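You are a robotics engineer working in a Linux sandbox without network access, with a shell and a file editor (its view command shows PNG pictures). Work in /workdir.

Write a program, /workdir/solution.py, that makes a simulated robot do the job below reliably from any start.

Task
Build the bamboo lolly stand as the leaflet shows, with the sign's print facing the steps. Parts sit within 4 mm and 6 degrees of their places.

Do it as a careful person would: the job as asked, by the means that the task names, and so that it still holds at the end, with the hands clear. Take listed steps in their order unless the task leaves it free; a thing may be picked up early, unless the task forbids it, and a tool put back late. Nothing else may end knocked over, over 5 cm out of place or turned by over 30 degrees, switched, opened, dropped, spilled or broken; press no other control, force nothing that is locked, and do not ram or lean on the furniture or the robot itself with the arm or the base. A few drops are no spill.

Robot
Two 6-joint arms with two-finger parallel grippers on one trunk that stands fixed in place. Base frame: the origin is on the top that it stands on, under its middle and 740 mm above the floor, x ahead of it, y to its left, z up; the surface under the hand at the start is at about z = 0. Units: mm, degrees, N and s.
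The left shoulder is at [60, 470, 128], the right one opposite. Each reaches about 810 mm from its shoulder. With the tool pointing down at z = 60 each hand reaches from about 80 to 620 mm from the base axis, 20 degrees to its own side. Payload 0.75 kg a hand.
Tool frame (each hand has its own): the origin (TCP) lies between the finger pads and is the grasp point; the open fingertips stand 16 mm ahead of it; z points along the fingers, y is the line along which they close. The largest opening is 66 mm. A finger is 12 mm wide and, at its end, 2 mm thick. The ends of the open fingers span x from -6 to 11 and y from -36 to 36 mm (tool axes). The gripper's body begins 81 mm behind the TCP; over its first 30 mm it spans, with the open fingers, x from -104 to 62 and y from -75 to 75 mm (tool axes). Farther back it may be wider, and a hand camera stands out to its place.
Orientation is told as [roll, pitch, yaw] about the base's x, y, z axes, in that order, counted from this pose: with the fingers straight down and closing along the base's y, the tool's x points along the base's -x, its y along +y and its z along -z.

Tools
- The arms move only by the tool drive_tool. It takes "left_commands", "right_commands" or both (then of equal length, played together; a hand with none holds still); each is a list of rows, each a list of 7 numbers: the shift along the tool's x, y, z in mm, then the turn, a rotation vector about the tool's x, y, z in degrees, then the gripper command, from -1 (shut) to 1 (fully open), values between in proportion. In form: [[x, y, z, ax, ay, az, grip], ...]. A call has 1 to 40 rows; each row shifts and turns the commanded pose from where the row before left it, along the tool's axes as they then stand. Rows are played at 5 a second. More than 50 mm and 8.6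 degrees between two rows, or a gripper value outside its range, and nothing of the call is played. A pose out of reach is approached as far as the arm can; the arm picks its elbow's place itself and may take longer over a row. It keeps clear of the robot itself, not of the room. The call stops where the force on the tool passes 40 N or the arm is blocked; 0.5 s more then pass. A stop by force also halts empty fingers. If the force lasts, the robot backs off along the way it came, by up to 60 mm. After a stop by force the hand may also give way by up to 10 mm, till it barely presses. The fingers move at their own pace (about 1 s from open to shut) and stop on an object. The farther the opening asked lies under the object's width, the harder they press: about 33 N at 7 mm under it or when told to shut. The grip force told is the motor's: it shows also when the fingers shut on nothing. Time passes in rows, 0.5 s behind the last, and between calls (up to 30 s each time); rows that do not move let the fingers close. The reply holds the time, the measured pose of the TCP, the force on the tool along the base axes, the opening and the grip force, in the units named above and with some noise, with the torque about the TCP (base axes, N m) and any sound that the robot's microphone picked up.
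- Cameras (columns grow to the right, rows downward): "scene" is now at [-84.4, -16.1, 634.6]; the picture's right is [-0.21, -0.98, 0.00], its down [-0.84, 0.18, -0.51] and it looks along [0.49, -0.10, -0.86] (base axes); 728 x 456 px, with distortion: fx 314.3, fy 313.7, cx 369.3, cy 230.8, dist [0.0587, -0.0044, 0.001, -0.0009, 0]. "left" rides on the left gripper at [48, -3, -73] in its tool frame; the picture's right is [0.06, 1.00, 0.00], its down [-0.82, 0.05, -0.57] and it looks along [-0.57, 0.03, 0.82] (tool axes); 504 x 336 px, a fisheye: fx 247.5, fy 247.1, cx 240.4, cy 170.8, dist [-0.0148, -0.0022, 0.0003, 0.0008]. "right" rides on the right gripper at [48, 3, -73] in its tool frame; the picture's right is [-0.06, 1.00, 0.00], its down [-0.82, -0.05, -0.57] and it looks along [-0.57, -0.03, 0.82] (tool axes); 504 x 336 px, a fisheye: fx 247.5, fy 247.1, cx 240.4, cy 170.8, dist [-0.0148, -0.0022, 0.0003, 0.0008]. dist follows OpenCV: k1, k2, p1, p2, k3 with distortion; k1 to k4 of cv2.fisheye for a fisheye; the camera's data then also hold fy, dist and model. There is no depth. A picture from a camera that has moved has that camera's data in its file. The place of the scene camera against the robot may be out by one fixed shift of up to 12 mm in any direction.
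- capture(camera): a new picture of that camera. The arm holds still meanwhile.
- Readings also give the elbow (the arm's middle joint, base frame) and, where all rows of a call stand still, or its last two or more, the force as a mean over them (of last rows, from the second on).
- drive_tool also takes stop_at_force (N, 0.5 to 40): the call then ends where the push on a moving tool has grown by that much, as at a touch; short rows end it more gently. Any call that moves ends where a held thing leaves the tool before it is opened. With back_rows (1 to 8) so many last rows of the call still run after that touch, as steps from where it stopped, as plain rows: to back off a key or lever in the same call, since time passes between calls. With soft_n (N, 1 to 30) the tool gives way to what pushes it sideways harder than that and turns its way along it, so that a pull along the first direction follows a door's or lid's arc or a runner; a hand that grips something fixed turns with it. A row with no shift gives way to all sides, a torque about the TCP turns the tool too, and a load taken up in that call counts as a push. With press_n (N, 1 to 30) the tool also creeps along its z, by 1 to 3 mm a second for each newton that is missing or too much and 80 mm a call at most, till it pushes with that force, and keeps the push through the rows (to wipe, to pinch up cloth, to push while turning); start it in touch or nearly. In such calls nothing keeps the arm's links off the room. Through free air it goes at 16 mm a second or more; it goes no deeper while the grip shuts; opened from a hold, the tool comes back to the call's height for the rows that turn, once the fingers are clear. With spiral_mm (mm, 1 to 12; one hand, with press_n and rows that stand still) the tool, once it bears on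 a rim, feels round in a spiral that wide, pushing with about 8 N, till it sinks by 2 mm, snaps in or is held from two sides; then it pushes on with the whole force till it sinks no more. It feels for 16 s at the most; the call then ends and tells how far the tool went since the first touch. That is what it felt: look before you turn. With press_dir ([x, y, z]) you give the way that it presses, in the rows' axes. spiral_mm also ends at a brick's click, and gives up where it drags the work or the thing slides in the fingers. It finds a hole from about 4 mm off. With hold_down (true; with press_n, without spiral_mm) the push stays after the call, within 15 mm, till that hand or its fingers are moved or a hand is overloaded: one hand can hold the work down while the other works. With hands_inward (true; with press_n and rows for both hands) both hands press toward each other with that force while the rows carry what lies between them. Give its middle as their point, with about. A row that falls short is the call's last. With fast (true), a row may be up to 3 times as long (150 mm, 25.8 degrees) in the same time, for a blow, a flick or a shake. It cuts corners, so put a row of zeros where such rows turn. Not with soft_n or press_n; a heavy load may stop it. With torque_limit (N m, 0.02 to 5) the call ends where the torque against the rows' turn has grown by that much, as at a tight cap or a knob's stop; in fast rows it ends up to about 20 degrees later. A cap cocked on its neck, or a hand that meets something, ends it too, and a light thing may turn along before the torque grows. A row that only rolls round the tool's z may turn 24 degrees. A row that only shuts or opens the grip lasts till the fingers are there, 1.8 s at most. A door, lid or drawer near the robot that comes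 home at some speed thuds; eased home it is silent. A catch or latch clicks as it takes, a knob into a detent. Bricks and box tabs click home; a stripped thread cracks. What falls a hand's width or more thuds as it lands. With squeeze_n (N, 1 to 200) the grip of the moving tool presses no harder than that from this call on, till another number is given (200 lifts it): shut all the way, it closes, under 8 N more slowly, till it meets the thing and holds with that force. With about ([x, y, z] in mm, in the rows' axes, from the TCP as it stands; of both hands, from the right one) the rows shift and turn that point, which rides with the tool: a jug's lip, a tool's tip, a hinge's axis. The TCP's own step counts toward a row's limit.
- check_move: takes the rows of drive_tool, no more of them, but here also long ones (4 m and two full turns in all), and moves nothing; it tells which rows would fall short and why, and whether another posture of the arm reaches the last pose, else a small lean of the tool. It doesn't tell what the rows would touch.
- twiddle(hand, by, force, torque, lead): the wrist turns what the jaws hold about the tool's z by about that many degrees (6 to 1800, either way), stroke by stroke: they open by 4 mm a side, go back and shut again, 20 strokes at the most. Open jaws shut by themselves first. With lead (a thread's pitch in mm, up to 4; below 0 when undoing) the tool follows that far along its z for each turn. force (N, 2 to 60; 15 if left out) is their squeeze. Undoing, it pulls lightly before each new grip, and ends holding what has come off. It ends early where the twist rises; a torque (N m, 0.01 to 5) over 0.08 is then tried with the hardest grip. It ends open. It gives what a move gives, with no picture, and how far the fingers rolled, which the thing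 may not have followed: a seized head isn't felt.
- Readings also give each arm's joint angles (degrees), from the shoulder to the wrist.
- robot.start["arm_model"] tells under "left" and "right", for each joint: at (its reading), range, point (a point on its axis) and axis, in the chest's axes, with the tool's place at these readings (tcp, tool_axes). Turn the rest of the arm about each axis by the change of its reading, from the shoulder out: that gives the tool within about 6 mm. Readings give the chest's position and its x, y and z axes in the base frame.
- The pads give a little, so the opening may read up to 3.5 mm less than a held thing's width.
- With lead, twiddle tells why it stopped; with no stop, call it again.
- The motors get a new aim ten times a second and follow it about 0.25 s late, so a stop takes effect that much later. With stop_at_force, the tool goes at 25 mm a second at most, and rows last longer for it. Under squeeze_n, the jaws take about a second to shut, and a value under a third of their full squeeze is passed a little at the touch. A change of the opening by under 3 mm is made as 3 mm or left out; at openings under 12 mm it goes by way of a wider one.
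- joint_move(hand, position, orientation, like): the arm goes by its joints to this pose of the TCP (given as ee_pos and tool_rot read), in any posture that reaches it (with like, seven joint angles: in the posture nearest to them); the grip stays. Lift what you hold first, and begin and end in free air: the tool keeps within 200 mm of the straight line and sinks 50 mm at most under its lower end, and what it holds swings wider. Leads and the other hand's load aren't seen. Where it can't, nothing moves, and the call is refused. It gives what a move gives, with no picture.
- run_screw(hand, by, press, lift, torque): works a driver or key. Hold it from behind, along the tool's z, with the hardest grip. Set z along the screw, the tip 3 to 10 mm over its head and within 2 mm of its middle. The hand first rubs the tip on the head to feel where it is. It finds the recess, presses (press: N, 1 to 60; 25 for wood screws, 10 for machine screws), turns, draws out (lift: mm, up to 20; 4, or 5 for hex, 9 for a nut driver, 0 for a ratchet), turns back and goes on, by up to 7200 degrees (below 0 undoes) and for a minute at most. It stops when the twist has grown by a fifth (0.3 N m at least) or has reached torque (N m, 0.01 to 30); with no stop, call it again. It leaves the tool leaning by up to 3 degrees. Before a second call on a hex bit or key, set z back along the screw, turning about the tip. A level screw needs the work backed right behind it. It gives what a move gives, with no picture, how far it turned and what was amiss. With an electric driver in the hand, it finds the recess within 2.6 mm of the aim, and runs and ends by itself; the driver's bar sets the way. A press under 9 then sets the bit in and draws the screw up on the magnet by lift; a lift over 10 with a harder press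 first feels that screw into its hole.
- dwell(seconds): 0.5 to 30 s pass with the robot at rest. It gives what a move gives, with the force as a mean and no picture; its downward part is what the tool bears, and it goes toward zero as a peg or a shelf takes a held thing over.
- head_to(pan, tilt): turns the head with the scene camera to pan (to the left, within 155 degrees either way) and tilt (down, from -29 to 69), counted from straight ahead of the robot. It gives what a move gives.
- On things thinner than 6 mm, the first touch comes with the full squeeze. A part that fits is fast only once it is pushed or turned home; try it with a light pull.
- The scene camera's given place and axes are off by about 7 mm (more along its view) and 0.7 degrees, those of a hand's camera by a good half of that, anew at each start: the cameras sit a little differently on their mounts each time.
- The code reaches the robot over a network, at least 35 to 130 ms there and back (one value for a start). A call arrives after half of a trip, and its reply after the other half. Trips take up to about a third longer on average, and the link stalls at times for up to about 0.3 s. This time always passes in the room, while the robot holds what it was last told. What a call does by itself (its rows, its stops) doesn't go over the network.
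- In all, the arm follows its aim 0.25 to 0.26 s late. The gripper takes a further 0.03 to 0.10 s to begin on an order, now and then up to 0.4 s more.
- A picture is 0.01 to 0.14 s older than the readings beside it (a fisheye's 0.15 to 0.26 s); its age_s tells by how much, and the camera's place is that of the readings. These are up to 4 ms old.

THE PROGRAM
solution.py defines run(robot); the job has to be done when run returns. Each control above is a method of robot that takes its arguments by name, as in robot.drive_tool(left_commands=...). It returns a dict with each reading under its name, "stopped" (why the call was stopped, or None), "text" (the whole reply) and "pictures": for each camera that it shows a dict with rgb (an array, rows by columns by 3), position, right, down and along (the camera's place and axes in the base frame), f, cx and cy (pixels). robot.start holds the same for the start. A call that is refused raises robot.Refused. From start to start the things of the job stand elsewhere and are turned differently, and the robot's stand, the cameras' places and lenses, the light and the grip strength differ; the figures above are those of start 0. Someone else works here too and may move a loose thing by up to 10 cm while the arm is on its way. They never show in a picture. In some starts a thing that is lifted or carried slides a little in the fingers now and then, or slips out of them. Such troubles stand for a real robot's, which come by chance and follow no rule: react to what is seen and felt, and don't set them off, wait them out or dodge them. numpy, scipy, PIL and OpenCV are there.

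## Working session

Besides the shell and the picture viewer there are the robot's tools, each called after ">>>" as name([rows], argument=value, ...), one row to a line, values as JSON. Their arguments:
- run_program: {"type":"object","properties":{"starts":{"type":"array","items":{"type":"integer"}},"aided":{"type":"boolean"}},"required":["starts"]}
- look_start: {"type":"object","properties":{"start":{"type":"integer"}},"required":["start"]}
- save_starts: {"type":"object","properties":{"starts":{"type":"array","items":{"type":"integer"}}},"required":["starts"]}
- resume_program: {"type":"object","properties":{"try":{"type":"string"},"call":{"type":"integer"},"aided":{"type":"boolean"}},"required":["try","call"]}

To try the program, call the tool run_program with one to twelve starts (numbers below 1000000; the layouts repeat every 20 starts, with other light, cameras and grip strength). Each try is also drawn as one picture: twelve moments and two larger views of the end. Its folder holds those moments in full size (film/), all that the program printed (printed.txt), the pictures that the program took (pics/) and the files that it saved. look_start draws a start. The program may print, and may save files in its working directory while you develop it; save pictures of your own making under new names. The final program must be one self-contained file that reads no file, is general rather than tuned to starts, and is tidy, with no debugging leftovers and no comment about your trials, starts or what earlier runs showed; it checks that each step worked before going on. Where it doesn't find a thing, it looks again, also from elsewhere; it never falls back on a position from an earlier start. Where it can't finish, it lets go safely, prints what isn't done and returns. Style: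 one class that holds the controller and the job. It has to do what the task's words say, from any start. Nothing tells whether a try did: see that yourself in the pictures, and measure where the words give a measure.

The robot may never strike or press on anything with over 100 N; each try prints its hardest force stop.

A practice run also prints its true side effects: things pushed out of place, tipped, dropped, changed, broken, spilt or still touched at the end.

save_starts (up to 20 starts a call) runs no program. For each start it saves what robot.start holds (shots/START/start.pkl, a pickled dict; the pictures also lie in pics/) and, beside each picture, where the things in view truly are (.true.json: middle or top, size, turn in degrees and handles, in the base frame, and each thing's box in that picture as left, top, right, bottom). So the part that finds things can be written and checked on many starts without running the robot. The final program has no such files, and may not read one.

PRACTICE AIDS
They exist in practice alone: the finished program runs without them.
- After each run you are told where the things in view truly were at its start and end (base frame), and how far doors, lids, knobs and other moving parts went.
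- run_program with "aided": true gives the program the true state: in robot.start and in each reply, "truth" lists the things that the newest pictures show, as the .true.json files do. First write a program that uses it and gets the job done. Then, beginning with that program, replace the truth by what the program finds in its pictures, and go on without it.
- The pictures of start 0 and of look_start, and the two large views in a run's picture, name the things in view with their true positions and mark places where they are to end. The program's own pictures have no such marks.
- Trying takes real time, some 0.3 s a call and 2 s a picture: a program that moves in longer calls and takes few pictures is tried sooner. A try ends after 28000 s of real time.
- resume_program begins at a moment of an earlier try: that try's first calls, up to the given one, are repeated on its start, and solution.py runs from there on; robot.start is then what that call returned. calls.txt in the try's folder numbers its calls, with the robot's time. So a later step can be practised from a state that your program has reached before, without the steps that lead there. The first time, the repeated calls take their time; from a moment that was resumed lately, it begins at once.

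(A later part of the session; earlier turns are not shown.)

```bash
cd /workdir; sed -n 420,860p solution.py
```

```text
        start = self.robot.start
        model = start['arm_model'][name]
        _, shoulder, _, elbow, _, wrist, _ = np.array(model['point'])
        arm = Record(name=name, shoulder=shoulder + start['chest position'], upper=np.linalg.norm(elbow - shoulder),
                     fore=np.linalg.norm(wrist - elbow), hand=np.linalg.norm(model['tcp'] - wrist),
                     limits=np.delete(model['range'], 2, 0) * DEG, joints=None, aim=None, opening=OPEN,
                     bias=np.zeros(6), part=None, lens=start['pictures'][name])
        arm.mount = self.add_frame(None, shift(*arm.shoulder), spread(3, 2, .1, .1))
        arm.links = self.add_frame(arm.mount, None, np.array([1.5, 1.2, 1.2, 2.5, 2.5, 2.5]) * DEG, arm=arm)
        arm.tool = self.add_frame(arm.links, np.eye(4), PLAY)
        eye = inverse(self.read_pose(start, name)) @ self.camera_pose(arm.lens)
        arm.eye = self.add_frame(arm.tool, eye, spread(3, 8, .4, .4))
        return arm

    def add_thing(self, kind, parent=None, local=shift(z=-2000), deviations=np.zeros(6)):
        thing = self.add_frame(parent, local, deviations,
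                               kind=kind, lost=parent is None, fits=[], place=None, done=False)
        self.things.append(thing)
        return thing

    def locate(self, frame):
        """The pose of a frame, and how it moves with the filter's errors."""
        if frame is None:
            return np.eye(4), np.zeros((6, len(self.error)))
        pose, jacobian = self.locate(frame.parent)
        if frame.local is None:
            tool, axes, pivots, _ = self.forward(frame.arm, frame.arm.joints + self.error[frame.rows])
            jacobian[:, frame.rows] = adjoint(pose) @ np.c_[np.cross(pivots, axes), axes].T
            return pose @ tool, jacobian
        pose = pose @ self.local(frame)
        jacobian[:, frame.rows] = adjoint(pose)
        return pose, jacobian

    def local(self, frame):
        return frame.local @ motion(self.error[frame.rows])

    def pose(self, frame):
        return self.locate(frame)[0]

    def loosen(self, frame, deviations, keep=1.):
        """Adds doubt to a frame, and keeps only a share of what was learnt about it."""
        rows = frame.rows
        self.error[rows] *= keep
        self.covariance[rows] *= keep
        self.covariance[:, rows] *= keep
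        self.covariance[rows, rows] += np.diag(np.square(deviations))

    def put(self, thing, parent, local, deviations):
        """Starts a thing afresh at a pose in a parent's axes."""
        thing.parent, thing.local, thing.lost = parent, local, False
        self.loosen(thing, deviations, keep=0)

    def attach(self, thing, parent):
        """Lets a thing move with another parent from now on."""
        pose, jacobian = self.locate(thing)
        parent_pose, parent_jacobian = self.locate(parent)
        change = np.eye(len(self.error))
        change[thing.rows] = adjoint(inverse(pose)) @ (jacobian - parent_jacobian)
        self.covariance = change @ self.covariance @ change.T
        self.error[thing.rows] = 0
        thing.parent, thing.local = parent, inverse(parent_pose) @ pose

    # ---- Kinematics ----

    @staticmethod
    def read_pose(reply, name):
        pose = shift(*reply[name + '_ee_pos'])
        pose[:3, :3] = Rotation.from_euler('xyz', reply[name + '_tool_rot'], degrees=True).as_matrix()
        return pose @ turn(Y, np.pi)

    @staticmethod
    def camera_pose(picture):
        pose = shift(*picture['position'])
        pose[:3, :3] = Rotation.from_matrix(np.c_[picture['right'], picture['down'], picture['along']]).as_matrix()
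        return pose

    @staticmethod
    def forward(arm, joints):
        """Seen from the shoulder: the tool, the joints' axes and pivots, and the two long links."""
        waist = turn(Z, joints[0])
        upper = waist @ turn(Y, joints[1])
        elbow = upper @ shift(arm.upper * np.sin(CRANK), 0, arm.upper * np.cos(CRANK))
        fore = elbow @ turn(Y, joints[2] - np.pi / 2) @ turn(X, joints[3])
        wrist = fore @ shift(arm.fore) @ turn(Y, joints[4])
        tool = wrist @ shift(arm.hand) @ turn(X, joints[5]) @ turn(Y, np.pi / 2)
        links = (waist, Z), (upper, Y), (elbow, Y), (fore, X), (wrist, Y), (wrist, X)
        return (tool, np.array([link[:3, axis] for link, axis in links]),
                np.array([link[:3, 3] for link, _ in links]), (upper, fore))

    @staticmethod
    def backward(arm, tool):
        """The joints for a tool pose seen from the shoulder; out of reach, those of the stretched arm."""
        wrist = tool[:3, 3] - arm.hand * tool[:3, Z]
        reach = np.linalg.norm(wrist)
        rise, waist = np.arcsin(wrist[Z] / reach), np.arctan2(wrist[Y], wrist[X])
        at_shoulder, at_wrist = (np.arccos(np.clip((a * a + reach * reach - b * b) / (2 * a * reach), -1, 1))
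                                 for a, b in ((arm.upper, arm.fore), (arm.fore, arm.upper)))
        shoulder, dip = np.pi / 2 - rise - at_shoulder - CRANK, at_wrist - rise
        hand = turn(Y, -dip) @ turn(Z, -waist) @ tool @ turn(Y, -np.pi / 2)
        return np.array([waist, shoulder, dip - shoulder + np.pi / 2, np.arctan2(hand[1, 0], -hand[2, 0]),
                         np.arccos(np.clip(hand[0, 0], -1, 1)), np.arctan2(hand[0, 1], hand[0, 2])])

    def joints_for(self, arm, tool):
        """The joint readings at which the tool truly has this pose."""
        wanted = inverse(self.local(arm.mount)) @ tool @ inverse(self.local(arm.tool))
        return self.backward(arm, wanted) - self.error[arm.links.rows]

    def arm_bodies(self, arm, joints=None, width=None):
        """The arm as a list of (kind, pose), from the fingertips to the upper arm."""
        joints = arm.joints if joints is None else joints
        tool, _, _, links = self.forward(arm, joints + self.error[arm.links.rows])
        mount = self.local(arm.mount)
        hand = self.hand_bodies(mount @ tool @ self.local(arm.tool), arm.width if width is None else width)
        return hand + [('forearm', mount @ links[1]), ('upper arm', mount @ links[0])]

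    @staticmethod
    def hand_bodies(tool, width):
        jaws = [tool @ np.diag([1, side, 1, 1.]) @ shift(y=width / 2) for side in (1, -1)]
        return [(kind, jaw) for kind in ('fingertip', 'finger') for jaw in jaws] + [('gripper', tool)]

    def bodies(self, things):
        """These things and the robot's fixed parts, as a list of (kind, pose)."""
        fixed = [('post', np.eye(4))] + [('arm foot', shift(*arm.shoulder)) for arm in self.arms]
        return [(thing.kind, self.pose(thing)) for thing in things] + fixed

    def furniture(self, without=()):
        """What stands in the way. A lost base or board still counts where it was last seen."""
        return self.bodies(thing for thing in self.things
                           if thing not in without and not (thing.lost and thing.kind in PARTS))

    def present(self):
        return [thing for thing in self.things if not self.missing(thing)]

    def holder(self, part):
        return next((arm for arm in self.arms if arm.part is part), None)

    def missing(self, frame):
        return frame is not None and (getattr(frame, 'lost', False) or self.missing(frame.parent))

    def family(self, thing):
        """A thing and all that it carries."""
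        return [thing] + [other for other in self.things if other.parent is thing and not other.lost]

    def note(self, reply):
        """Takes in the readings of a reply. The small play of a hand is learnt anew as the hand moves."""
        for arm in self.arms:
            joints = self.backward(arm, shift(*-arm.shoulder) @ self.read_pose(reply, arm.name))
            if arm.joints is not None:
                keep = np.exp(-abs(joints - arm.joints).sum() / (50 * DEG) - .02)
                self.loosen(arm.tool, PLAY * np.sqrt(1 - keep ** 2), keep)
            arm.joints, arm.width = joints, reply[arm.name + '_gripper_width']
        for arm in self.arms:
            if arm.part and arm.width < 4:
                part, arm.part = arm.part, None
                self.attach(part, None)
                part.lost = True
                raise LookupError(f'the {part.kind} has slipped from the fingers')

    # ---- Vision ----

    def all_bodies(self):
        return self.bodies(self.present()) + [body for arm in self.arms for body in self.arm_bodies(arm)]

    def develop(self, picture, arm=None):
        """A picture with its white balance undone, and the chance of each material at each pixel."""
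        if arm is None:
            self.head.local = self.camera_pose(picture)
        view = Record(lens=picture, arm=arm, frame=arm.eye if arm else self.head,
                      image=cv2.GaussianBlur(picture['rgb'].astype(np.float32), (0, 0), .7))
        red, green, blue = np.moveaxis(view.image + 4, -1, 0)
        tones = np.log(np.dstack([red / green, blue / green, (red + green + blue) / 3]))
        pixels = np.mgrid[5:red.shape[1]:8, 5:red.shape[0]:8].reshape(2, -1).T
        material = cast(self.all_bodies(), self.pose(view.frame), sight_lines(picture, pixels))[1]
        seen = tones[pixels[:, 1], pixels[:, 0]]
        usable = (material <= BLUE) & (seen[:, 2] > np.log(45))
        if usable.sum() < 30:
            usable, material = seen[:, 2] >= np.median(seen[:, 2]), np.full_like(material, TABLE)
        offsets = seen[usable] - COLOUR[material[usable]]
        white = np.median(offsets, 0)
        for width in .15, .08, .05, .05:
            weights = np.exp(-.5 * (((offsets - white) / [width, width, 6 * width]) ** 2).sum(1)) + 1e-9
            weights *= np.where(material[usable] == TABLE, 3, 1)
            white = weights @ offsets / weights.sum()
        view.tones = tones - white.astype(np.float32)
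        odds = np.dstack([np.exp(-.5 * (((view.tones - colour) / deviation) ** 2).sum(-1)) / deviation.prod()
                          for colour, deviation in zip(COLOUR.astype(np.float32), COLOUR_SPREAD.astype(np.float32))])
        view.chances = np.ascontiguousarray(odds[..., WOOD:] / (odds.sum(-1, keepdims=True) + .3))
        return view

    def outline(self, view, things):
        """Points on those edges of the things that should show clearly, with their normals in the picture.

        A normal points out of the thing or, at the rim of a hole and at a crease, to the brighter side.
        """
        bodies, camera, lens = self.all_bodies(), self.pose(view.frame), view.lens
        located = [(thing.kind, self.pose(thing), np.eye(4)) for thing in things if hasattr(thing, 'kind')]
        owners = list(range(len(located)))
        for number, thing in enumerate(things):
            if not hasattr(thing, 'kind'):
                fingertips = self.hand_bodies(np.eye(4), view.arm.width)[:2]
                located += [(kind, self.pose(thing), jaw) for kind, jaw in fingertips]
                owners += [number, number]
        found = []
        for owner, (kind, pose, offset) in zip(owners, located):
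            local, edges = inverse(camera) @ pose @ offset, SHAPES[kind].edges
            facing = (edges[:, 2:] * (inverse(local)[:3, 3] - edges[:, :1])).sum(-1) > 0
            sharp = (edges[:, 2] * edges[:, 3]).sum(1) < .5
            edges = edges[(facing[:, 0] != facing[:, 1]) | (facing.all(1) & sharp)]
            track = project(lens, carry(local, np.linspace(edges[:, 0], edges[:, 1], 3)))
            counts = np.clip(np.linalg.norm(np.diff(track, axis=0), axis=2).sum(0) / 4 + .7, 0, 80).astype(int)
            numbers = np.arange(counts.sum()) - np.repeat(counts.cumsum() - counts, counts)
            shares = (numbers + .5) / np.repeat(counts, counts)
            starts, ends = np.repeat(edges[:, 0], counts, 0), np.repeat(edges[:, 1], counts, 0)
            points = starts + (ends - starts) * shares[:, None]
            found.append((np.full(len(points), owner), carry(offset, points), carry(local, points),
                          carry(local, points + .05 * unit(ends - starts))))
        owner, point, seen, ahead = map(np.concatenate, zip(*found))
        pixel = project(lens, seen)
        marks = Record(owner=owner, point=point, seen=seen, pixel=pixel,
                       normal=unit(project(lens, ahead) - pixel)[:, ::-1] * [-1, 1])
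        size = np.array(lens['rgb'].shape[1::-1])
        marks = only(marks, (pixel > 4).all(1) & (pixel < size - 5).all(1) & (unit(seen)[:, Z] > RIM))
        if not len(marks.owner):
            return marks
        beside = [sight_lines(lens, marks.pixel + step * marks.normal) for step in (-2.4, -.4, .4, 2.4)]
        distance, material, normal, _ = cast(bodies, camera, np.vstack([unit(marks.seen)] + beside))
        distance, material, rise = (rows.reshape(5, -1) for rows in (distance, material, normal[:, Z]))
        depth = np.linalg.norm(marks.seen, axis=1)
        crease, rim = material[2] == material[3], (material[2:4] == HOLE).any(0)
        flat = (abs(rise[[1, 4]] - rise[2:4]) < .5) | np.isin(material[2:4], (DARK, BLUE))
        even = ((material[[1, 4]] == material[2:4]) & flat).all(0) & (material[1:] != ROBOT).all(0)
        shaded = (abs(rise[2] - rise[3]) > .6) & np.isin(material[2], (WOOD, CANE))
        kinds = [getattr(thing, 'kind', 'fingertip') for thing in things]
        own = np.array([SHAPES[kind].solids[0].material for kind in kinds])[marks.owner]
        flip = np.where(crease, rise[2] > rise[3], np.where(rim, material[3] == HOLE, material[3] == own))
        marks.normal[flip] *= -1
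        marks.material, marks.darker = own, crease | rim
        marks.plain = np.where(crease | (np.isin(material[2:4], (DARK, PAPER)).any(0) & (own != DARK)), .35, 1)
        shows = (material[2:4] == own).any(0) & (distance[0] > depth - .6)
        return only(marks, shows & even & (shaded | ~crease))

    @staticmethod
    def profiles(view, marks, reach):
        """Along each mark's normal, in half pixels: how well an edge of the right sort lies there, and the slope."""
        steps = np.arange(-2 * reach - 5, 2 * reach + 6) / 2
        pixels = marks.pixel[:, None] + steps[:, None] * marks.normal[:, None]
        colours = sample(view.image, pixels)
        chance = sample(view.chances, pixels)[np.arange(len(pixels)), :, marks.material - WOOD]
        slope = np.linalg.norm(colours[:, 6:-4] - colours[:, 4:-6], axis=2)
        inside, outside = colours[:, :-10].sum(2), colours[:, 10:].sum(2)
        darkening = np.clip((outside - inside) / (outside + inside + 24) / .1, 0, 1) * chance[:, 10:] ** .5
        parting = np.maximum(chance[:, :-10] - chance[:, 10:], 0) ** .5
        return np.where(marks.darker[:, None], darkening, parting) * slope / (slope + 3), slope

    def linearise(self, view, things, marks):
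        """Where the marks now fall, and how they move along their normals with each thing and with the errors."""
        camera, camera_jacobian = self.locate(view.frame)
        located = [self.locate(thing) for thing in things]
        poses = np.array([pose for pose, _ in located])[marks.owner]
        world = np.einsum('nij,nj->ni', poses[:, :3, :3], marks.point) + poses[:, :3, 3]
        seen = carry(inverse(camera), world)
        pixel = project(view.lens, seen)
        gradient = ((project(view.lens, seen + .01 * np.eye(3)[:, None]) - pixel) * marks.normal).sum(2).T / .01
        gradient = gradient @ camera[:3, :3].T
        screws = np.c_[gradient, np.cross(world, gradient)]
        rates = np.zeros((len(world), len(self.error)))
        for number, (_, jacobian) in enumerate(located):
            rates[marks.owner == number] = screws[marks.owner == number] @ (jacobian - camera_jacobian)
        return pixel, screws, rates

    def align(self, view, things):
        """Searches along the most doubtful ways in which the picture may differ from what is expected."""
        values, axes = np.linalg.eigh(self.covariance)
        root = axes * np.sqrt(np.maximum(values, 0))
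        for share in 1, .5, .2:
            marks = self.outline(view, things)
            if len(marks.owner) < 15:
                return
            weights = np.bincount(marks.owner)[marks.owner] ** -.5
            rates = self.linearise(view, things, marks)[2] @ root * share
            doubt = np.linalg.norm(rates, axis=1)
            if np.percentile(doubt, 97) < 1.3:
                return
            modes = np.linalg.eigh(rates.T @ (rates * weights[:, None] ** 2))[1][:, -8:]
            reach = int(min(3 * doubt.max() + 4, 60))
            fits = self.profiles(view, marks, reach)[0]
            moves, rows = 2 * rates @ modes, np.arange(len(fits))
            mean, scatter = np.zeros(8), np.eye(8)
            for blur in np.geomspace(max(reach / 5, 2), 1.2, 7):
                soft = gaussian_filter1d(fits, 2 * blur, axis=1, mode='constant') * (1 + blur / 2)
                tries = np.vstack([mean, self.random.multivariate_normal(mean, scatter, 500)])
                columns = np.clip(tries @ moves.T + 2 * reach + .5, 0, 4 * reach).astype(int)
                scores = soft[rows, columns] @ weights / weights.sum() - .003 * (tries ** 2).sum(1)
                best = tries[np.argsort(-scores)[:30]]
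                mean, scatter = best[:10].mean(0), 1.2 * np.cov(best.T) + .002 * np.eye(8)
            self.error = self.error + root @ modes @ mean * share

    @staticmethod
    def trust(marks):
        """The weight of each mark. Marks of one thing share their errors, so many count no more than thirty."""
        marks.noise = np.hypot(.3, .15 * np.linalg.norm(marks.screws[:, :3], axis=1))
        return np.minimum(1, 30 / np.bincount(marks.owner)[marks.owner]) / marks.noise ** 2

    def refine(self, view, things, prior):
        """Draws the marks onto the nearest fitting edges. Gives the marks and the information gained."""
        for reach in 5, 3, 2:
            marks = self.outline(view, things)
            if len(marks.owner) < 8:
                return None, 0 * self.covariance
            fits, slope = self.profiles(view, marks, reach)
            steps = np.arange(1 - 2 * reach, 2 * reach) / 2
            before, middle, after = slope[:, :-2], slope[:, 1:-1], slope[:, 2:]
            fits = fits[:, 1:-1] * ((middle >= before) & (middle > after))
            best = np.arange(len(fits)), (fits * middle ** .3 * np.exp(-.8 * (steps / reach) ** 2)).argmax(1)
            fine = (after - before)[best] / np.maximum(2 * middle - before - after, 1e-3)[best] / 4
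            marks.fit = np.where(fits[best] > .25, fits[best], 0)
            marks.edge = marks.pixel + (steps[best[1]] + np.clip(fine, -.3, .3))[:, None] * marks.normal
            for round_ in range(3):
                pixel, marks.screws, rates = self.linearise(view, things, marks)
                marks.miss = ((pixel - marks.edge) * marks.normal).sum(1)
                weights = self.trust(marks) * marks.fit
                weights /= (1 + (marks.miss / np.maximum(1.5 * marks.noise, reach / (2 + round_))) ** 2) ** 2
                information = rates.T @ (rates * weights[:, None])
                pull = information @ (self.error - prior) - rates.T @ (weights * marks.miss)
                self.error = prior + self.covariance @ np.linalg.solve(
                    np.eye(len(prior)) + information @ self.covariance, pull)
        return marks, information

    @staticmethod
    def judge(count, marks):
        """For each thing the share of its marks that met an edge, with its worst direction in mind, and their number.

        Edges that are often faint are missed less. The verdict is None where too little shows.
        """
        verdicts = []
        for number in range(count):
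            own = only(marks, marks.owner == number) if marks else None
            if own is None or len(own.owner) < 14:
                verdicts.append(None)
                continue
            met = (own.fit > 0) & (abs(own.miss) < 2.5 * own.noise)
            counted, angles = np.where(met, 1, own.plain), np.arange(6) * np.pi / 6
            share, weights = met.sum() / counted.sum(), (own.normal @ [np.cos(angles), np.sin(angles)]) ** 4
            worst = ((met @ weights + 5 * share) / (counted @ weights + 5)).min()
            verdicts.append(((share + worst) / 2, counted.sum()))
        return verdicts

    def absorb(self, view, things):
        """Corrects the filter by a picture, leaving out things that don't fit it. Gives how well each one fits."""
        things = list(things) + ([view.arm.tool] if view.arm and view.arm.part is None else [])
        prior, verdicts = self.error.copy(), dict.fromkeys(map(id, things))
        while things:
            self.align(view, things)
            marks, information = self.refine(view, things, prior)
            shares = self.judge(len(things), marks)
            verdicts.update(zip(map(id, things), shares))
            fitting = [thing for thing, share in zip(things, shares) if share is None or share[0] > FITS]
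            if len(fitting) == len(things):
                self.covariance = self.informed(information)
                break
            things, self.error = fitting, prior.copy()
        return verdicts

    def informed(self, information):
        covariance = np.linalg.solve(np.eye(len(self.error)) + self.covariance @ information, self.covariance)
        return (covariance + covariance.T) / 2

    def capture(self, eyes):
        """Pictures of the cameras on these arms, with the robot at rest; None stands for the head."""
        self.note(self.robot.dwell(seconds=.5))
        names = [arm.name if arm else 'scene' for arm in eyes]
        pictures = [self.robot.capture(camera=name)['pictures'][name] for name in names]
        return [self.develop(picture, arm) for picture, arm in zip(pictures, eyes)]

    def study(self, views, things):
        """Takes in pictures, and notes for each thing how well it fitted those that show it."""
        things = [thing for thing in things if thing.kind != 'leaflet']
        verdicts = [self.absorb(view, things) for view in views]
        for thing in things:
            thing.fits = [each[id(thing)] for each in verdicts if each[id(thing)] is not None]

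    def fit(self, thing, caution=0.):
        """How well a thing and its load fitted the last pictures; None if they show too little of it.

        Caution takes off what a few marks may have met by chance.
        """
        shares, counts = np.reshape([each for member in self.family(thing) for each in member.fits], (-1, 2)).T
        return shares @ counts / counts.sum() - caution / np.sqrt(counts.sum()) if counts.sum() > 28 else None

    def look(self, eyes, needed=()):
        """Looks with these cameras, and makes sure that the needed things are where they are thought to be."""
        views = self.capture(eyes)
        self.study(views, self.present())
        for thing in needed:
            self.follow(thing, views)
            if thing.lost:
                raise LookupError(f'the {thing.kind} is not where it was')
            if thing.kind == 'sign' and self.read_sign(views):
                raise LookupError('the sign is another way round')
        return views

    def check_hold(self, part, views):
        """Takes it that a held part has crept or turned between the pads, if the pictures fit that better."""
        fit, before = self.fit(part), (self.error.copy(), self.covariance.copy(), part.fits)
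        if fit is not None and fit < .9:
            ways = adjoint(inverse(self.local(part))) * CREEP
            self.covariance[part.rows, part.rows] += ways @ ways.T
            self.study(views, [part])
            if (self.fit(part) or 0) < fit + .04:
                self.error, self.covariance, part.fits = before

    def follow(self, thing, views):
        """A thing that fits badly is followed if it has shifted a little or slid in the fingers; else it is lost."""
        if self.holder(thing):
            self.check_hold(thing, views)
        fit = self.fit(thing)
        if fit is None or fit > FITS + .22:
            return
        before = thing.parent, thing.local, self.error.copy(), self.covariance.copy()
        enough = max(FITS + .15, fit + .1) if fit > FITS or self.holder(thing) else FITS + .3
        if self.holder(thing):
            thing.lost = True
            slides = [shift(z=-drop) @ self.pose(thing) for drop in (10, 20, 30, 40)]
            self.search(thing, views, self.guesses(thing, views) + slides)
        else:
            self.loosen(thing, spread(5, 5, 7, 7) if thing.kind in PARTS else spread(8, 0, 0, 4))
            self.study(views, self.family(thing))
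        if thing.lost or (self.fit(thing) or 0) < enough:
            thing.parent, thing.local, self.error, self.covariance = before
            thing.lost = fit < FITS


    # ---- Search ----

    def probes(self, thing):
        """Points within a thing and its load, and for each how much each material there speaks for the thing."""
        if thing.kind == 'leaflet':
            patches = [(patch, 1) for patch in LEAFLET_PICTURES] + [(patch, -1) for patch in LEAFLET_BLANKS]
            points = np.vstack([np.vstack([oblong(*patch), patch[:2]]) for patch, _ in patches])
            signs = np.repeat([sign for _, sign in patches], 5)
            return carry(LEAFLET_FACE, np.c_[points, 0 * signs]), np.outer(signs, [1.7, 0, 1.7, 0])
```

```bash
cd /workdir && sed -n 860,1290p solution.py
```

```text
            return carry(LEAFLET_FACE, np.c_[points, 0 * signs]), np.outer(signs, [1.7, 0, 1.7, 0])
        points, votes = [], []
        for member in self.family(thing):
            solids = [solid for solid in SHAPES[member.kind].solids if solid.material != HOLE]
            count = 70 if member is thing else 12
            sizes = np.array([solid.radius for solid in solids]) ** 1.2
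            for solid in self.random.choice(solids, count, p=sizes / sizes.sum()):
                point = self.random.dirichlet(np.full(len(solid.corners), 1.2 / len(solid.corners))) @ solid.corners
                point += 1.5 * np.sign(solid.middle - point)
                points.append(point if member is thing else carry(self.local(member), point))
            vote = {WOOD: [1, 0, .3, .3], BLUE: [0, 1, .6, 0], CANE: [.3, 0, 1, 0]}[solids[0].material]
            votes += [vote] * count
        return np.array(points), np.array(votes)

    def clues(self, view):
        """The chances of the materials, lowered where known things explain them, and how far the sight is free."""
        size = view.chances.shape[1::-1]
        pixels = np.mgrid[1:size[1]:3, 1:size[0]:3][::-1].transpose(1, 2, 0)
        met = cast(self.all_bodies(), self.pose(view.frame), sight_lines(view.lens, pixels.reshape(-1, 2)))
        coarse = [rows.reshape(pixels.shape[:2]).astype(np.float32) for rows in met[:2]]
        free, material = (cv2.resize(image, size, interpolation=cv2.INTER_NEAREST_EXACT) for image in coarse)
        chances = view.chances.copy()
        for known in WOOD, BLUE, CANE:
            explained = cv2.dilate(np.isin(material, (known, PAPER, ROOM)).astype(np.uint8), np.ones((5, 5)))
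            chances[explained > 0, known - WOOD] *= .35
        return Record(lens=view.lens, camera=self.pose(view.frame), chances=chances, free=free)

    def seeds(self, thing, clue, points, colour, count):
        """Random poses of a thing: near where it is held, or at rest with a point on a pixel of its colour."""
        loose, draw = thing.kind in PARTS, self.random
        if self.holder(thing):
            pose, tool = self.pose(thing), self.pose(self.holder(thing).tool)
            angles = draw.normal(size=count) * draw.random(count)
            turns = Rotation.from_rotvec(np.outer(angles, tool[:3, Y])).as_matrix()
            slides = draw.normal(size=(count, 3)) * [25, 0, 25] * draw.random((count, 1))
            return turns @ pose[:3, :3], carry(tool, slides) + turns @ (pose - tool)[:3, 3]
        rows, columns = np.nonzero(clue.chances[..., colour] > .5)
        pixels = np.vstack([np.c_[columns, rows], [clue.lens['cx'], clue.lens['cy']]])
        lines = sight_lines(clue.lens, draw.choice(pixels, count)) @ clue.camera[:3, :3].T
        turns = Rotation.from_rotvec(np.outer(draw.uniform(0, 2 * np.pi, count), [0, 0, 1])).as_matrix()
        if loose:
            tilts = Rotation.from_rotvec(draw.normal(size=(count, 3)) * draw.random((count, 1)) ** 3 * .8).as_matrix()
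            turns = turns @ tilts @ draw.choice(PARTS[thing.kind].rests, count)[:, :3, :3]
        heights = 170 * draw.random(count) ** 5 - (turns[:, Z] @ SHAPES[thing.kind].corners.T).min(1) if loose else 0
        anchors = np.einsum('nij,nj->ni', turns, draw.choice(points, count))
        distances = (anchors[:, Z] + heights - clue.camera[2, 3]) / np.minimum(lines[:, Z], -.01)
        return turns, clue.camera[:3, 3] + lines * distances[:, None] - anchors

    def guesses(self, thing, views):
        """The few poses at which a thing covers its colours best."""
        points, votes = self.probes(thing)
        clues, colour, middle = [self.clues(view) for view in views], np.argmax(votes[0]), points.mean(0)
        holder = self.holder(thing)
        loose = thing.kind in PARTS and not holder
        plane = (self.pose(holder.tool) @ turn(X, np.pi / 2))[:3, :3] if holder else np.eye(3)

        def score(turns, places):
            world = points @ turns.transpose(0, 2, 1) + places[:, None]
            total, count = .1, .5
            for clue in clues:
                seen = carry(inverse(clue.camera), world)
                pixels = project(clue.lens, seen)
                shows = (unit(seen)[..., Z] > RIM) & (sample(clue.free, pixels) > np.linalg.norm(seen, axis=-1) - 8)
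                total, count = total + (sample(clue.blurred, pixels) * votes).sum(-1) * shows, count + shows
            return (total / count).mean(1)

        seeds = [self.seeds(thing, clue, points[votes[:, colour] > 0], colour, 5000) for clue in clues]
        turns, places = map(np.concatenate, zip(*seeds))
        sizes = np.geomspace(12 if thing.kind in PARTS else 20, 1.5, 24)
        for size, keep in zip(sizes, np.geomspace(500, 60, 24).astype(int)):
            for clue in clues:
                clue.blurred = cv2.GaussianBlur(clue.chances, (0, 0), size / 4)
            scores = score(turns, places)
            best = np.argsort(-scores)[:keep]
            turns, places, scores = turns[best], places[best], scores[best]
            for _ in range(6 if loose else 3):
                steps = self.random.normal(size=(keep, 6)) * size * spread(1 / 2, loose / 3, loose / 2, 1 / 2)
                twisted = Rotation.from_rotvec(steps[:, 3:] @ plane.T).as_matrix() @ turns
                moved = places + steps[:, :3] @ plane.T + (turns - twisted) @ middle
                gained = score(twisted, moved)
                better = gained > scores
                turns[better], places[better], scores[better] = twisted[better], moved[better], gained[better]
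        poses = []
        for index in np.argsort(-scores):
            pose = shift(*places[index])
            pose[:3, :3] = turns[index]
            apart = all(abs(carry(pose, points) - carry(other, points)).max() > 12 for other in poses)
            if apart and scores[index] > max(.36, .8 * scores.max()):
                poses.append(pose)
        return poses[:5]

    def search(self, thing, views, poses):
        """Tries a lost thing, with what it carries, at some poses, and keeps the one at which its edges fit best."""
        holder, loose = self.holder(thing), thing.kind in PARTS
        if thing.kind == 'leaflet':
            for pose in [pose for pose in poses if pose[:3, 3] @ pose[:3, Y] > 0][:1]:
                self.put(thing, None, pose, np.zeros(6))
            return
        if thing.kind == 'base':
            poses = [pose @ half for pose in poses[:2] for half in (np.eye(4), HALF_TURN)]
        parent, doubt = holder and holder.tool, spread(4, 4, 5, 5) if loose else spread(7, 0, 0, 3)
        if holder:
            closing = self.local(thing)[Y, :3] ** 2
            doubt = np.r_[5 - 4.3 * closing, (1 + 4 * closing) * DEG]
        before, results = (thing.parent, thing.local, self.error, self.covariance, thing.fits), []
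        for pose in poses + [self.pose(thing)]:
            self.error, self.covariance = before[2].copy(), before[3].copy()
            self.put(thing, parent, inverse(self.pose(parent)) @ pose, doubt)
            self.study(views, self.family(thing))
            fit = self.fit(thing, caution=loose and not holder) or 0
            if fit > FITS + .1 and (holder or not loose or (fit > FITS + .19 and self.rests(thing))):
                results.append((fit, parent, thing.local, self.error, self.covariance, thing.fits))
        thing.lost = not results
        _, thing.parent, thing.local, self.error, self.covariance, thing.fits = max(
            results, key=lambda each: each[0], default=(0, *before))

    def rests(self, part):
        """Whether a part is thought to lie on something, and not in the air or under the table."""
        body = [(part.kind, self.pose(part))]
        return lowest(body) > -8 and min(lowest(body), clearance(body, self.furniture([part]), 9)) < 9

    def read_sign(self, views):
        """Turns the sign's model if its print shows on the other face or with green under red, and tells if it did."""
        sign, backwards, upright = self.parts[-1], 0, 0
        for view in [] if self.missing(sign) else views:
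            camera = self.pose(view.frame)
            local = inverse(camera) @ self.pose(sign)
            eye = inverse(local)[:3, 3]
            points = np.mgrid[-100:101:8, 1:2, 10:50:3].reshape(3, -1).T * [1, np.copysign(5.8, eye[Y]), 1]
            seen = carry(local, points)
            red, blue, _ = sample(view.tones, project(view.lens, seen)[None])[0].T
            shows = cast(self.all_bodies(), camera, unit(seen))[0] > np.linalg.norm(seen, axis=1) - 1
            shows &= (unit(seen)[:, Z] > RIM) & (abs(unit(eye - points)[:, Y]) > .25) & (blue < -.25)
            backwards += np.sign(eye[Y] * (PRINT - blue[shows])).sum()
            if shows.sum() > 80 and np.median(blue[shows]) < PRINT:
                upright += (red[shows] - red[shows].mean()) @ np.sign(SIGN_HEIGHT / 2 - points[shows, Z])
        self.print_read |= abs(upright) > 15
        turns = [HALF_TURN] * int(backwards > 60) + [shift(z=SIGN_HEIGHT) @ turn(Y, np.pi)] * int(upright < -15)
        for way in turns:
            self.put(sign, sign.parent, self.local(sign) @ way, spread(1, 1, 1, 1))
        return bool(turns)

    def gaze_at(self, pan, tilt):
        if (pan, tilt) != self.gaze:
            self.note(self.robot.head_to(pan=pan, tilt=tilt))
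            self.loosen(self.head, spread(2, 2, .3, .3))
            self.gaze = pan, tilt

    def find_carriers(self, eyes, kinds=('pole board', 'rail board', 'base', 'leaflet')):
        views = self.capture(eyes)
        self.study(views, self.present())
        for thing in map(self.carriers.get, kinds):
            if not thing.lost:
                self.follow(thing, views)
            if thing.lost:
                self.search(thing, views, self.guesses(thing, views))
        return not any(thing.lost for thing in self.carriers.values())

    def hunt(self, part):
        """Searches for a lost part: from afar by its colour, then from close by, and from other sides if that fails.

        A part that cannot be made out in the fingers is laid down and searched for on the table.
        """
        holder = self.holder(part)
        self.print_read &= part.kind != 'sign'
        if holder:
            self.travel(holder, self.hovering(holder, 230, 150, 330, 50))
        last, close = middle_of(part.kind, self.pose(part)) * [1, 1, bool(holder)], False
        seats = [] if holder or part.place is None else [self.pose(self.base) @ self.design(part)]
        for attempt in range(3 if holder else 8):
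            views = self.look(self.arms + [None])
            poses = self.guesses(part, views)
            self.search(part, views, poses if close else seats)
            if not part.lost:
                self.read_sign(views)
                return
            close = bool(poses or holder or not attempt)
            scatter = self.random.normal(size=3) * [60, 100, 0] * np.sqrt(attempt) * (not holder)
            spot = middle_of(part.kind, poses[0]) if poses else np.clip(last + scatter, [60, -500, 0], [520, 500, 400])
            for arm in sorted(self.arms, key=lambda each: np.linalg.norm(each.shoulder - spot)):
                outlooks = self.outlooks(arm, spot, (230, 600), (.5, 1.3), self.obstacles(arm))
                options = list(islice(outlooks, 1 + 2 * attempt))
                if options and not arm.part:
                    self.travel(arm, options[self.random.integers(len(options))][1])
        if not holder:
            raise LookupError(f'a {part.kind} is nowhere to be seen')
        self.set_down(holder)
        self.hunt(part)

    def survey(self):
        """Looks over the table with the arms aside, searches for what is lost, and notes which parts are in place."""
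        self.gaze_at(*GAZES[0])
        self.find_carriers([None], ('pole board', 'rail board', 'base'))
        for arm in self.arms:
            self.park(arm)
        for gaze in GAZES:
            self.gaze_at(*gaze)
            if self.find_carriers([None]) or self.find_carriers([None] + self.arms):
                break
        self.gaze_at(*GAZES[0])
        for part in self.parts:
            if part.parent in self.things and part.parent.lost:
                if not part.done:
                    self.attach(part, None)
                    part.lost = True
        if self.base.lost:
            raise LookupError('the base is nowhere to be seen')
        views = self.look([None] + self.arms)
        for part in self.parts:
            if not part.lost:
                self.follow(part, views)
        self.read_sign(views)
        for part in sorted(self.parts, key=lambda each: each.kind == 'pole'):
            if part.lost:
                self.hunt(part)
        for part in self.parts:
            self.appraise(part)

    # ---- Motion ----

    def other(self, arm):
        return self.arms[arm is self.arms[0]]

    def command(self, arm, joints, lead):
        """The pose to ask for so that soft joints, moving the way that lead tells, come to these angles."""
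        tool, axes, pivots, _ = self.forward(arm, joints)
        loads = ((1, pivots[1:3].mean(0), 7.85), (2, pivots[2:4].mean(0), 7.35),
                 (4, tool[:3, 3] - 110 * tool[:3, Z], 7.85))  # each link with its middle and its weight
        moments = sum((np.cross(middle - pivots, [0, 0, -weight]) * axes).sum(1) * (np.arange(6) <= link)
                      for link, middle, weight in loads) / 1000
        lag = SAG + SAG_RATE * moments + lead * (FRICTION + FRICTION_RATE * abs(moments))
        return shift(*arm.shoulder) @ self.forward(arm, joints + lag + arm.bias)[0]

    def drive(self, arm, aims):
        """Plays commanded poses as rows and checks that the arm arrives; if not, its aim is set anew next time."""
        if arm.aim is None:
            aim = self.command(arm, arm.joints, 0)
            angles = Rotation.from_matrix((aim @ turn(Y, np.pi))[:3, :3]).as_euler('xyz', degrees=True)
            mirror = -np.sign(arm.shoulder[Y])
            like = np.insert(arm.joints / DEG * [mirror, 1, 1, mirror, 1, mirror], 2, 0)
            self.note(self.robot.joint_move(hand=arm.name, position=aim[:3, 3].tolist(),
                                            orientation=angles.tolist(), like=like.tolist()))
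            arm.aim = aim
        poses = [arm.aim]
        for aim in aims:
            start, aim = poses[-1], poses[-1] if aim is None else aim
            step = vector_of(inverse(start) @ aim)
            count = int(max(np.linalg.norm(step[:3]) / 49, np.linalg.norm(step[3:]) / (8.4 * DEG))) + 1
            poses += [between(start, aim, share) for share in np.arange(1, count + 1) / count]
        for first in range(0, len(poses) - 1, 40):
            batch, arm.aim = poses[first:first + 41], None
            steps = [vector_of(inverse(one) @ other) for one, other in zip(batch, batch[1:])]
            rows = [[*step[:3].tolist(), *(step[3:] / DEG).tolist(), 2 * arm.opening / OPEN - 1] for step in steps]
            reply = self.robot.drive_tool(**{arm.name + '_commands': rows})
            short = abs(vector_of(inverse(batch[-1]) @ self.read_pose(reply, arm.name))) > spread(40, 40, 10, 10)
            trouble = reply['stopped'] or ((short.any() or 'out of reach' in reply['text']) and 'it fell short')
            arm.aim = None if trouble else batch[-1]
            self.note(reply)
            if trouble:
                raise RuntimeError(f'the {arm.name} arm did not arrive: {trouble}')

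    def play(self, arm, path, jiggle=0.):
        """Follows joint angles, one set a row. A jiggle of the roll makes the arm heed even very small steps."""
        aims, lead = [], np.zeros(6)
        for number, (before, joints) in enumerate(zip([arm.joints] + path, path)):
            lead = np.clip(lead + (joints - before) / (.1 * DEG), -1, 1)
            roll = jiggle * (-1) ** number * (number < len(path) - 1)
            aims.append(self.command(arm, joints, lead) @ turn(Z, roll))
        self.drive(arm, aims)

    def move(self, arm, tool, step=12., fine=False):
        """Takes the tool straight to a pose. Fine moves are made in free air, and teach what lag is left."""
        start = self.pose(arm.tool)
        way = vector_of(inverse(start) @ tool)
        count = int(max(np.linalg.norm(way[:3]), 200 * np.linalg.norm(way[3:])) / step) + 1
        stances = [self.stance(arm, between(start, tool, share), slack=1) for share in np.arange(1, count + 1) / count]
        path = [joints for joints, _ in stances]
        if max(cost for _, cost in stances) == np.inf or abs(np.diff([arm.joints] + path, axis=0)).max() > 30 * DEG:
            raise RuntimeError(f'the {arm.name} arm cannot move that way')
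        self.play(arm, path + path[-1:] * (3 if fine else 2), jiggle=1.4 * DEG * fine)
        if fine:
            arm.bias += .4 * np.clip(path[-1] - arm.joints, -.6 * DEG, .6 * DEG)

    def wiggle(self, arm, tool):
        """Eases the tool to a pose in small circles, so that a part which meets a rim or a chamfer slips in."""
        start, shares = self.pose(arm.tool), np.linspace(0, 1, 36)
        offsets = 2.8 * np.sin(np.pi * shares) ** .5 * np.exp(9j * np.pi * shares)
        path = [self.joints_for(arm, shift(offset.real, offset.imag) @ between(start, tool, min(1.4 * share, 1)))
                for offset, share in zip(offsets, shares)]
        self.play(arm, path + path[-1:])

    def set_opening(self, arm, opening):
        arm.opening = min(opening, OPEN)
        self.drive(arm, [None] * 2)

    def stance(self, arm, tool, slack=0.):
        """The joints for a pose of the tool and how awkward they are, which is infinite out of reach.

        Plans keep a reserve to the arm's bounds; a slack of 1 uses it up.
        """
        joints = self.joints_for(arm, tool)
        elbow, wrist = joints[2] / DEG, joints[4] / DEG
        margin = min((joints - arm.limits[:, 0]).min(), (arm.limits[:, 1] - joints).min()) / DEG
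        outreach = arm.upper * np.sin(joints[1] + CRANK) + arm.fore * np.sin(joints[1] + joints[2])
        if min((elbow - 38) / 9, (146 - elbow) / 4, (wrist - 20) / 9, (margin - 8) / 6, (outreach - 150) / 70) < -slack:
            return joints, np.inf
        strains = np.maximum([(73 - elbow) / 28, (elbow - 136) / 8, (45 - wrist) / 22, (16 - margin) / 8], 0)
        return joints, np.square([*strains, joints[3] / DEG / 110, joints[5] / DEG / 260]).sum()

    def loaded_bodies(self, arm, joints=None):
        """The arm with what it holds."""
        bodies = self.arm_bodies(arm, joints, max(arm.width, arm.opening))
        return bodies + ([(arm.part.kind, dict(bodies)['gripper'] @ self.local(arm.part))] if arm.part else [])

    def obstacles(self, arm):
        return self.furniture([each.part for each in self.arms if each.part]) + self.loaded_bodies(self.other(arm))

    def room(self, arm, joints, obstacles, enough):
        bodies = self.loaded_bodies(arm, joints)
        return min(clearance(bodies, obstacles, enough), lowest(bodies))

    def sweep(self, arm, start, end):
        """How far the fingers go between two sets of joint angles, with turns counted at 150 mm a radian."""
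        tools = [self.forward(arm, joints)[0] for joints in np.linspace(start, end, 5)]
        steps = np.array([vector_of(inverse(one) @ other) for one, other in zip(tools, tools[1:])])
        return 4 * np.linalg.norm(steps[:, :3], axis=1).max(), 600 * np.linalg.norm(steps[:, 3:], axis=1).max()

    def raised(self, arm, joints):
        """Some joint angles that hold the tool higher, perhaps farther back, and not much turned."""
        tool = self.local(arm.mount) @ self.forward(arm, joints + self.error[arm.links.rows])[0]
        directions = np.array([-tool[:3, Z], unit((arm.shoulder - tool[:3, 3]) * [1, 1, 0]), [0, 0, 1]])
        for _ in range(20):
            way = (self.random.random(3) ** [4, 3, 1] * [90, 140, 150] + [0, 0, 40]) @ directions
            way[:2] += self.random.normal(size=2) * 60 * self.random.random() ** 3
            higher, cost = self.stance(arm, shift(*way) @ tool, slack=.5)
            if cost < np.inf and abs(higher - joints).max() < np.pi / 2:
                return higher
        return joints - np.array([0, 12, 0, 0, 0, 0]) * DEG * (joints[1] > 0)

    def route(self, arm, goal):
        """Joint angles to pass on the way to a goal, keeping well away from everything except over the two ends."""
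        obstacles, start = self.obstacles(arm), arm.joints
        ends = [(self.forward(arm, joints)[0], self.room(arm, joints, obstacles, 60)) for joints in (start, goal)]

        def free(one, other):
            length, share = sum(self.sweep(arm, one, other)) + 1, 0
            while share < 1:
                joints = one + share * (other - one)
                tool = self.forward(arm, joints)[0]
                needed = min([margin] + [gap - 3 + margin / 120 * np.linalg.norm((tool - end)[:3, 3] * [1, 1, .06])
                                         for end, gap in ends])
                gap = self.room(arm, joints, obstacles, needed + 45)
                if gap < needed:
                    return False
                share += (gap - needed + 9) / length
            return True

        for margin in 55, 35, 20, 10:
            if free(start, goal):
                return [goal]
            trees = [[start]], [[goal]]
            for attempt in range(70):
                growing, opposite = trees[attempt % 2], trees[1 - attempt % 2]
                chain = growing[int(len(growing) * self.random.random() ** 2)]
                via = self.raised(arm, chain[-1])
                if len(chain) < 4 and free(chain[-1], via):
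                    growing.append(chain + [via])
                    for other in sorted(opposite, key=len)[:5]:
                        if free(via, other[-1]):
                            return (growing[-1] + other[::-1])[::1 - 2 * (attempt % 2)][1:]
        raise RuntimeError(f'there is no free way for the {arm.name} arm')

    def travel(self, arm, goal):
        stops, path = self.route(arm, goal), []
        for start, end in zip([arm.joints] + stops, stops):
            length, turning = self.sweep(arm, start, end)
            count = int(max(length / 27, turning / 14) * (1.3 if arm.part else 1)) + 2
            path += [start + (end - start) * share ** 2 * (3 - 2 * share) for share in np.arange(1, count + 1) / count]
        arm.bias /= 2
        self.play(arm, path + path[-1:])

    def hovering(self, arm, ahead, outward, height, inward):
        """The joints for a hand that points down on its own side of the table, turned inward by some degrees."""
        side = np.sign(arm.shoulder[Y])
        tool = shift(ahead, side * outward, height) @ turn(Z, -side * inward * DEG) @ turn(Y, np.pi)
        return self.joints_for(arm, tool)

    def park(self, arm):
        """Takes a hand out of the head's view, to where its own camera sees the table."""
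        goal = self.hovering(arm, 260, 380, 320, 35)
        if abs(goal - arm.joints).max() > 5 * DEG:
            self.travel(arm, goal)
        if not arm.part and arm.opening < OPEN:
            self.set_opening(arm, OPEN)

    def withdraw(self, arm):
        """Takes a hand out of a tight spot: upwards with what it holds, or else back along its loosened fingers."""
        if self.room(arm, None, self.obstacles(arm), 25) >= 25:
            return
        if not arm.part and arm.opening < arm.width - 3:
            self.set_opening(arm, arm.width + 12)
        tool = self.pose(arm.tool)
        backwards = [tool @ shift(z=-STAND_OFF), tool @ shift(z=-25), shift(z=30) @ tool]
        for way in [shift(z=LIFT) @ tool] if arm.part else backwards:
            if self.stance(arm, way, slack=.9)[1] < np.inf:
                return self.move(arm, way, step=7)


    # ---- Planning ----

    def fit_grasp(self, arm, part, grasp, poses, lift, obstacles, held=False):
        """The best way for a hand to have a part by a grasp at one of some poses, to lift it there and to stand off.

        Gives the cost, the pose and the opening of the fingers. Poses near those of earlier setbacks cost more.
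        """
        options = []
        for pose in poses:
            tool = pose @ grasp.pose
            tools = tool, tool @ shift(z=-STAND_OFF), shift(z=lift) @ tool
            if tool[2, 2] < .3 and self.stance(arm, tool, held / 2)[1] < np.inf:
                joints, costs = zip(*(self.stance(arm, each, held / 2) for each in tools))
                if max(costs) < np.inf and np.ptp(joints, axis=0).max() < 50 * DEG:
                    apart = np.square((self.setbacks - tool) * [2, 2, 2, 1 / 45]).sum((1, 2))
                    options.append((max(costs) + 2 * np.exp(-apart).sum(), pose, joints))
        best = np.inf, None, None
        for cost, pose, joints in sorted(options, key=lambda option: option[0])[:8]:
            around = obstacles + [(part.kind, pose)]
            for extra, penalty in (24, 0), (15, .3), (9, .8):
                if cost + penalty >= best[0]:
                    break
                opening = min(grasp.width + extra, OPEN)
```

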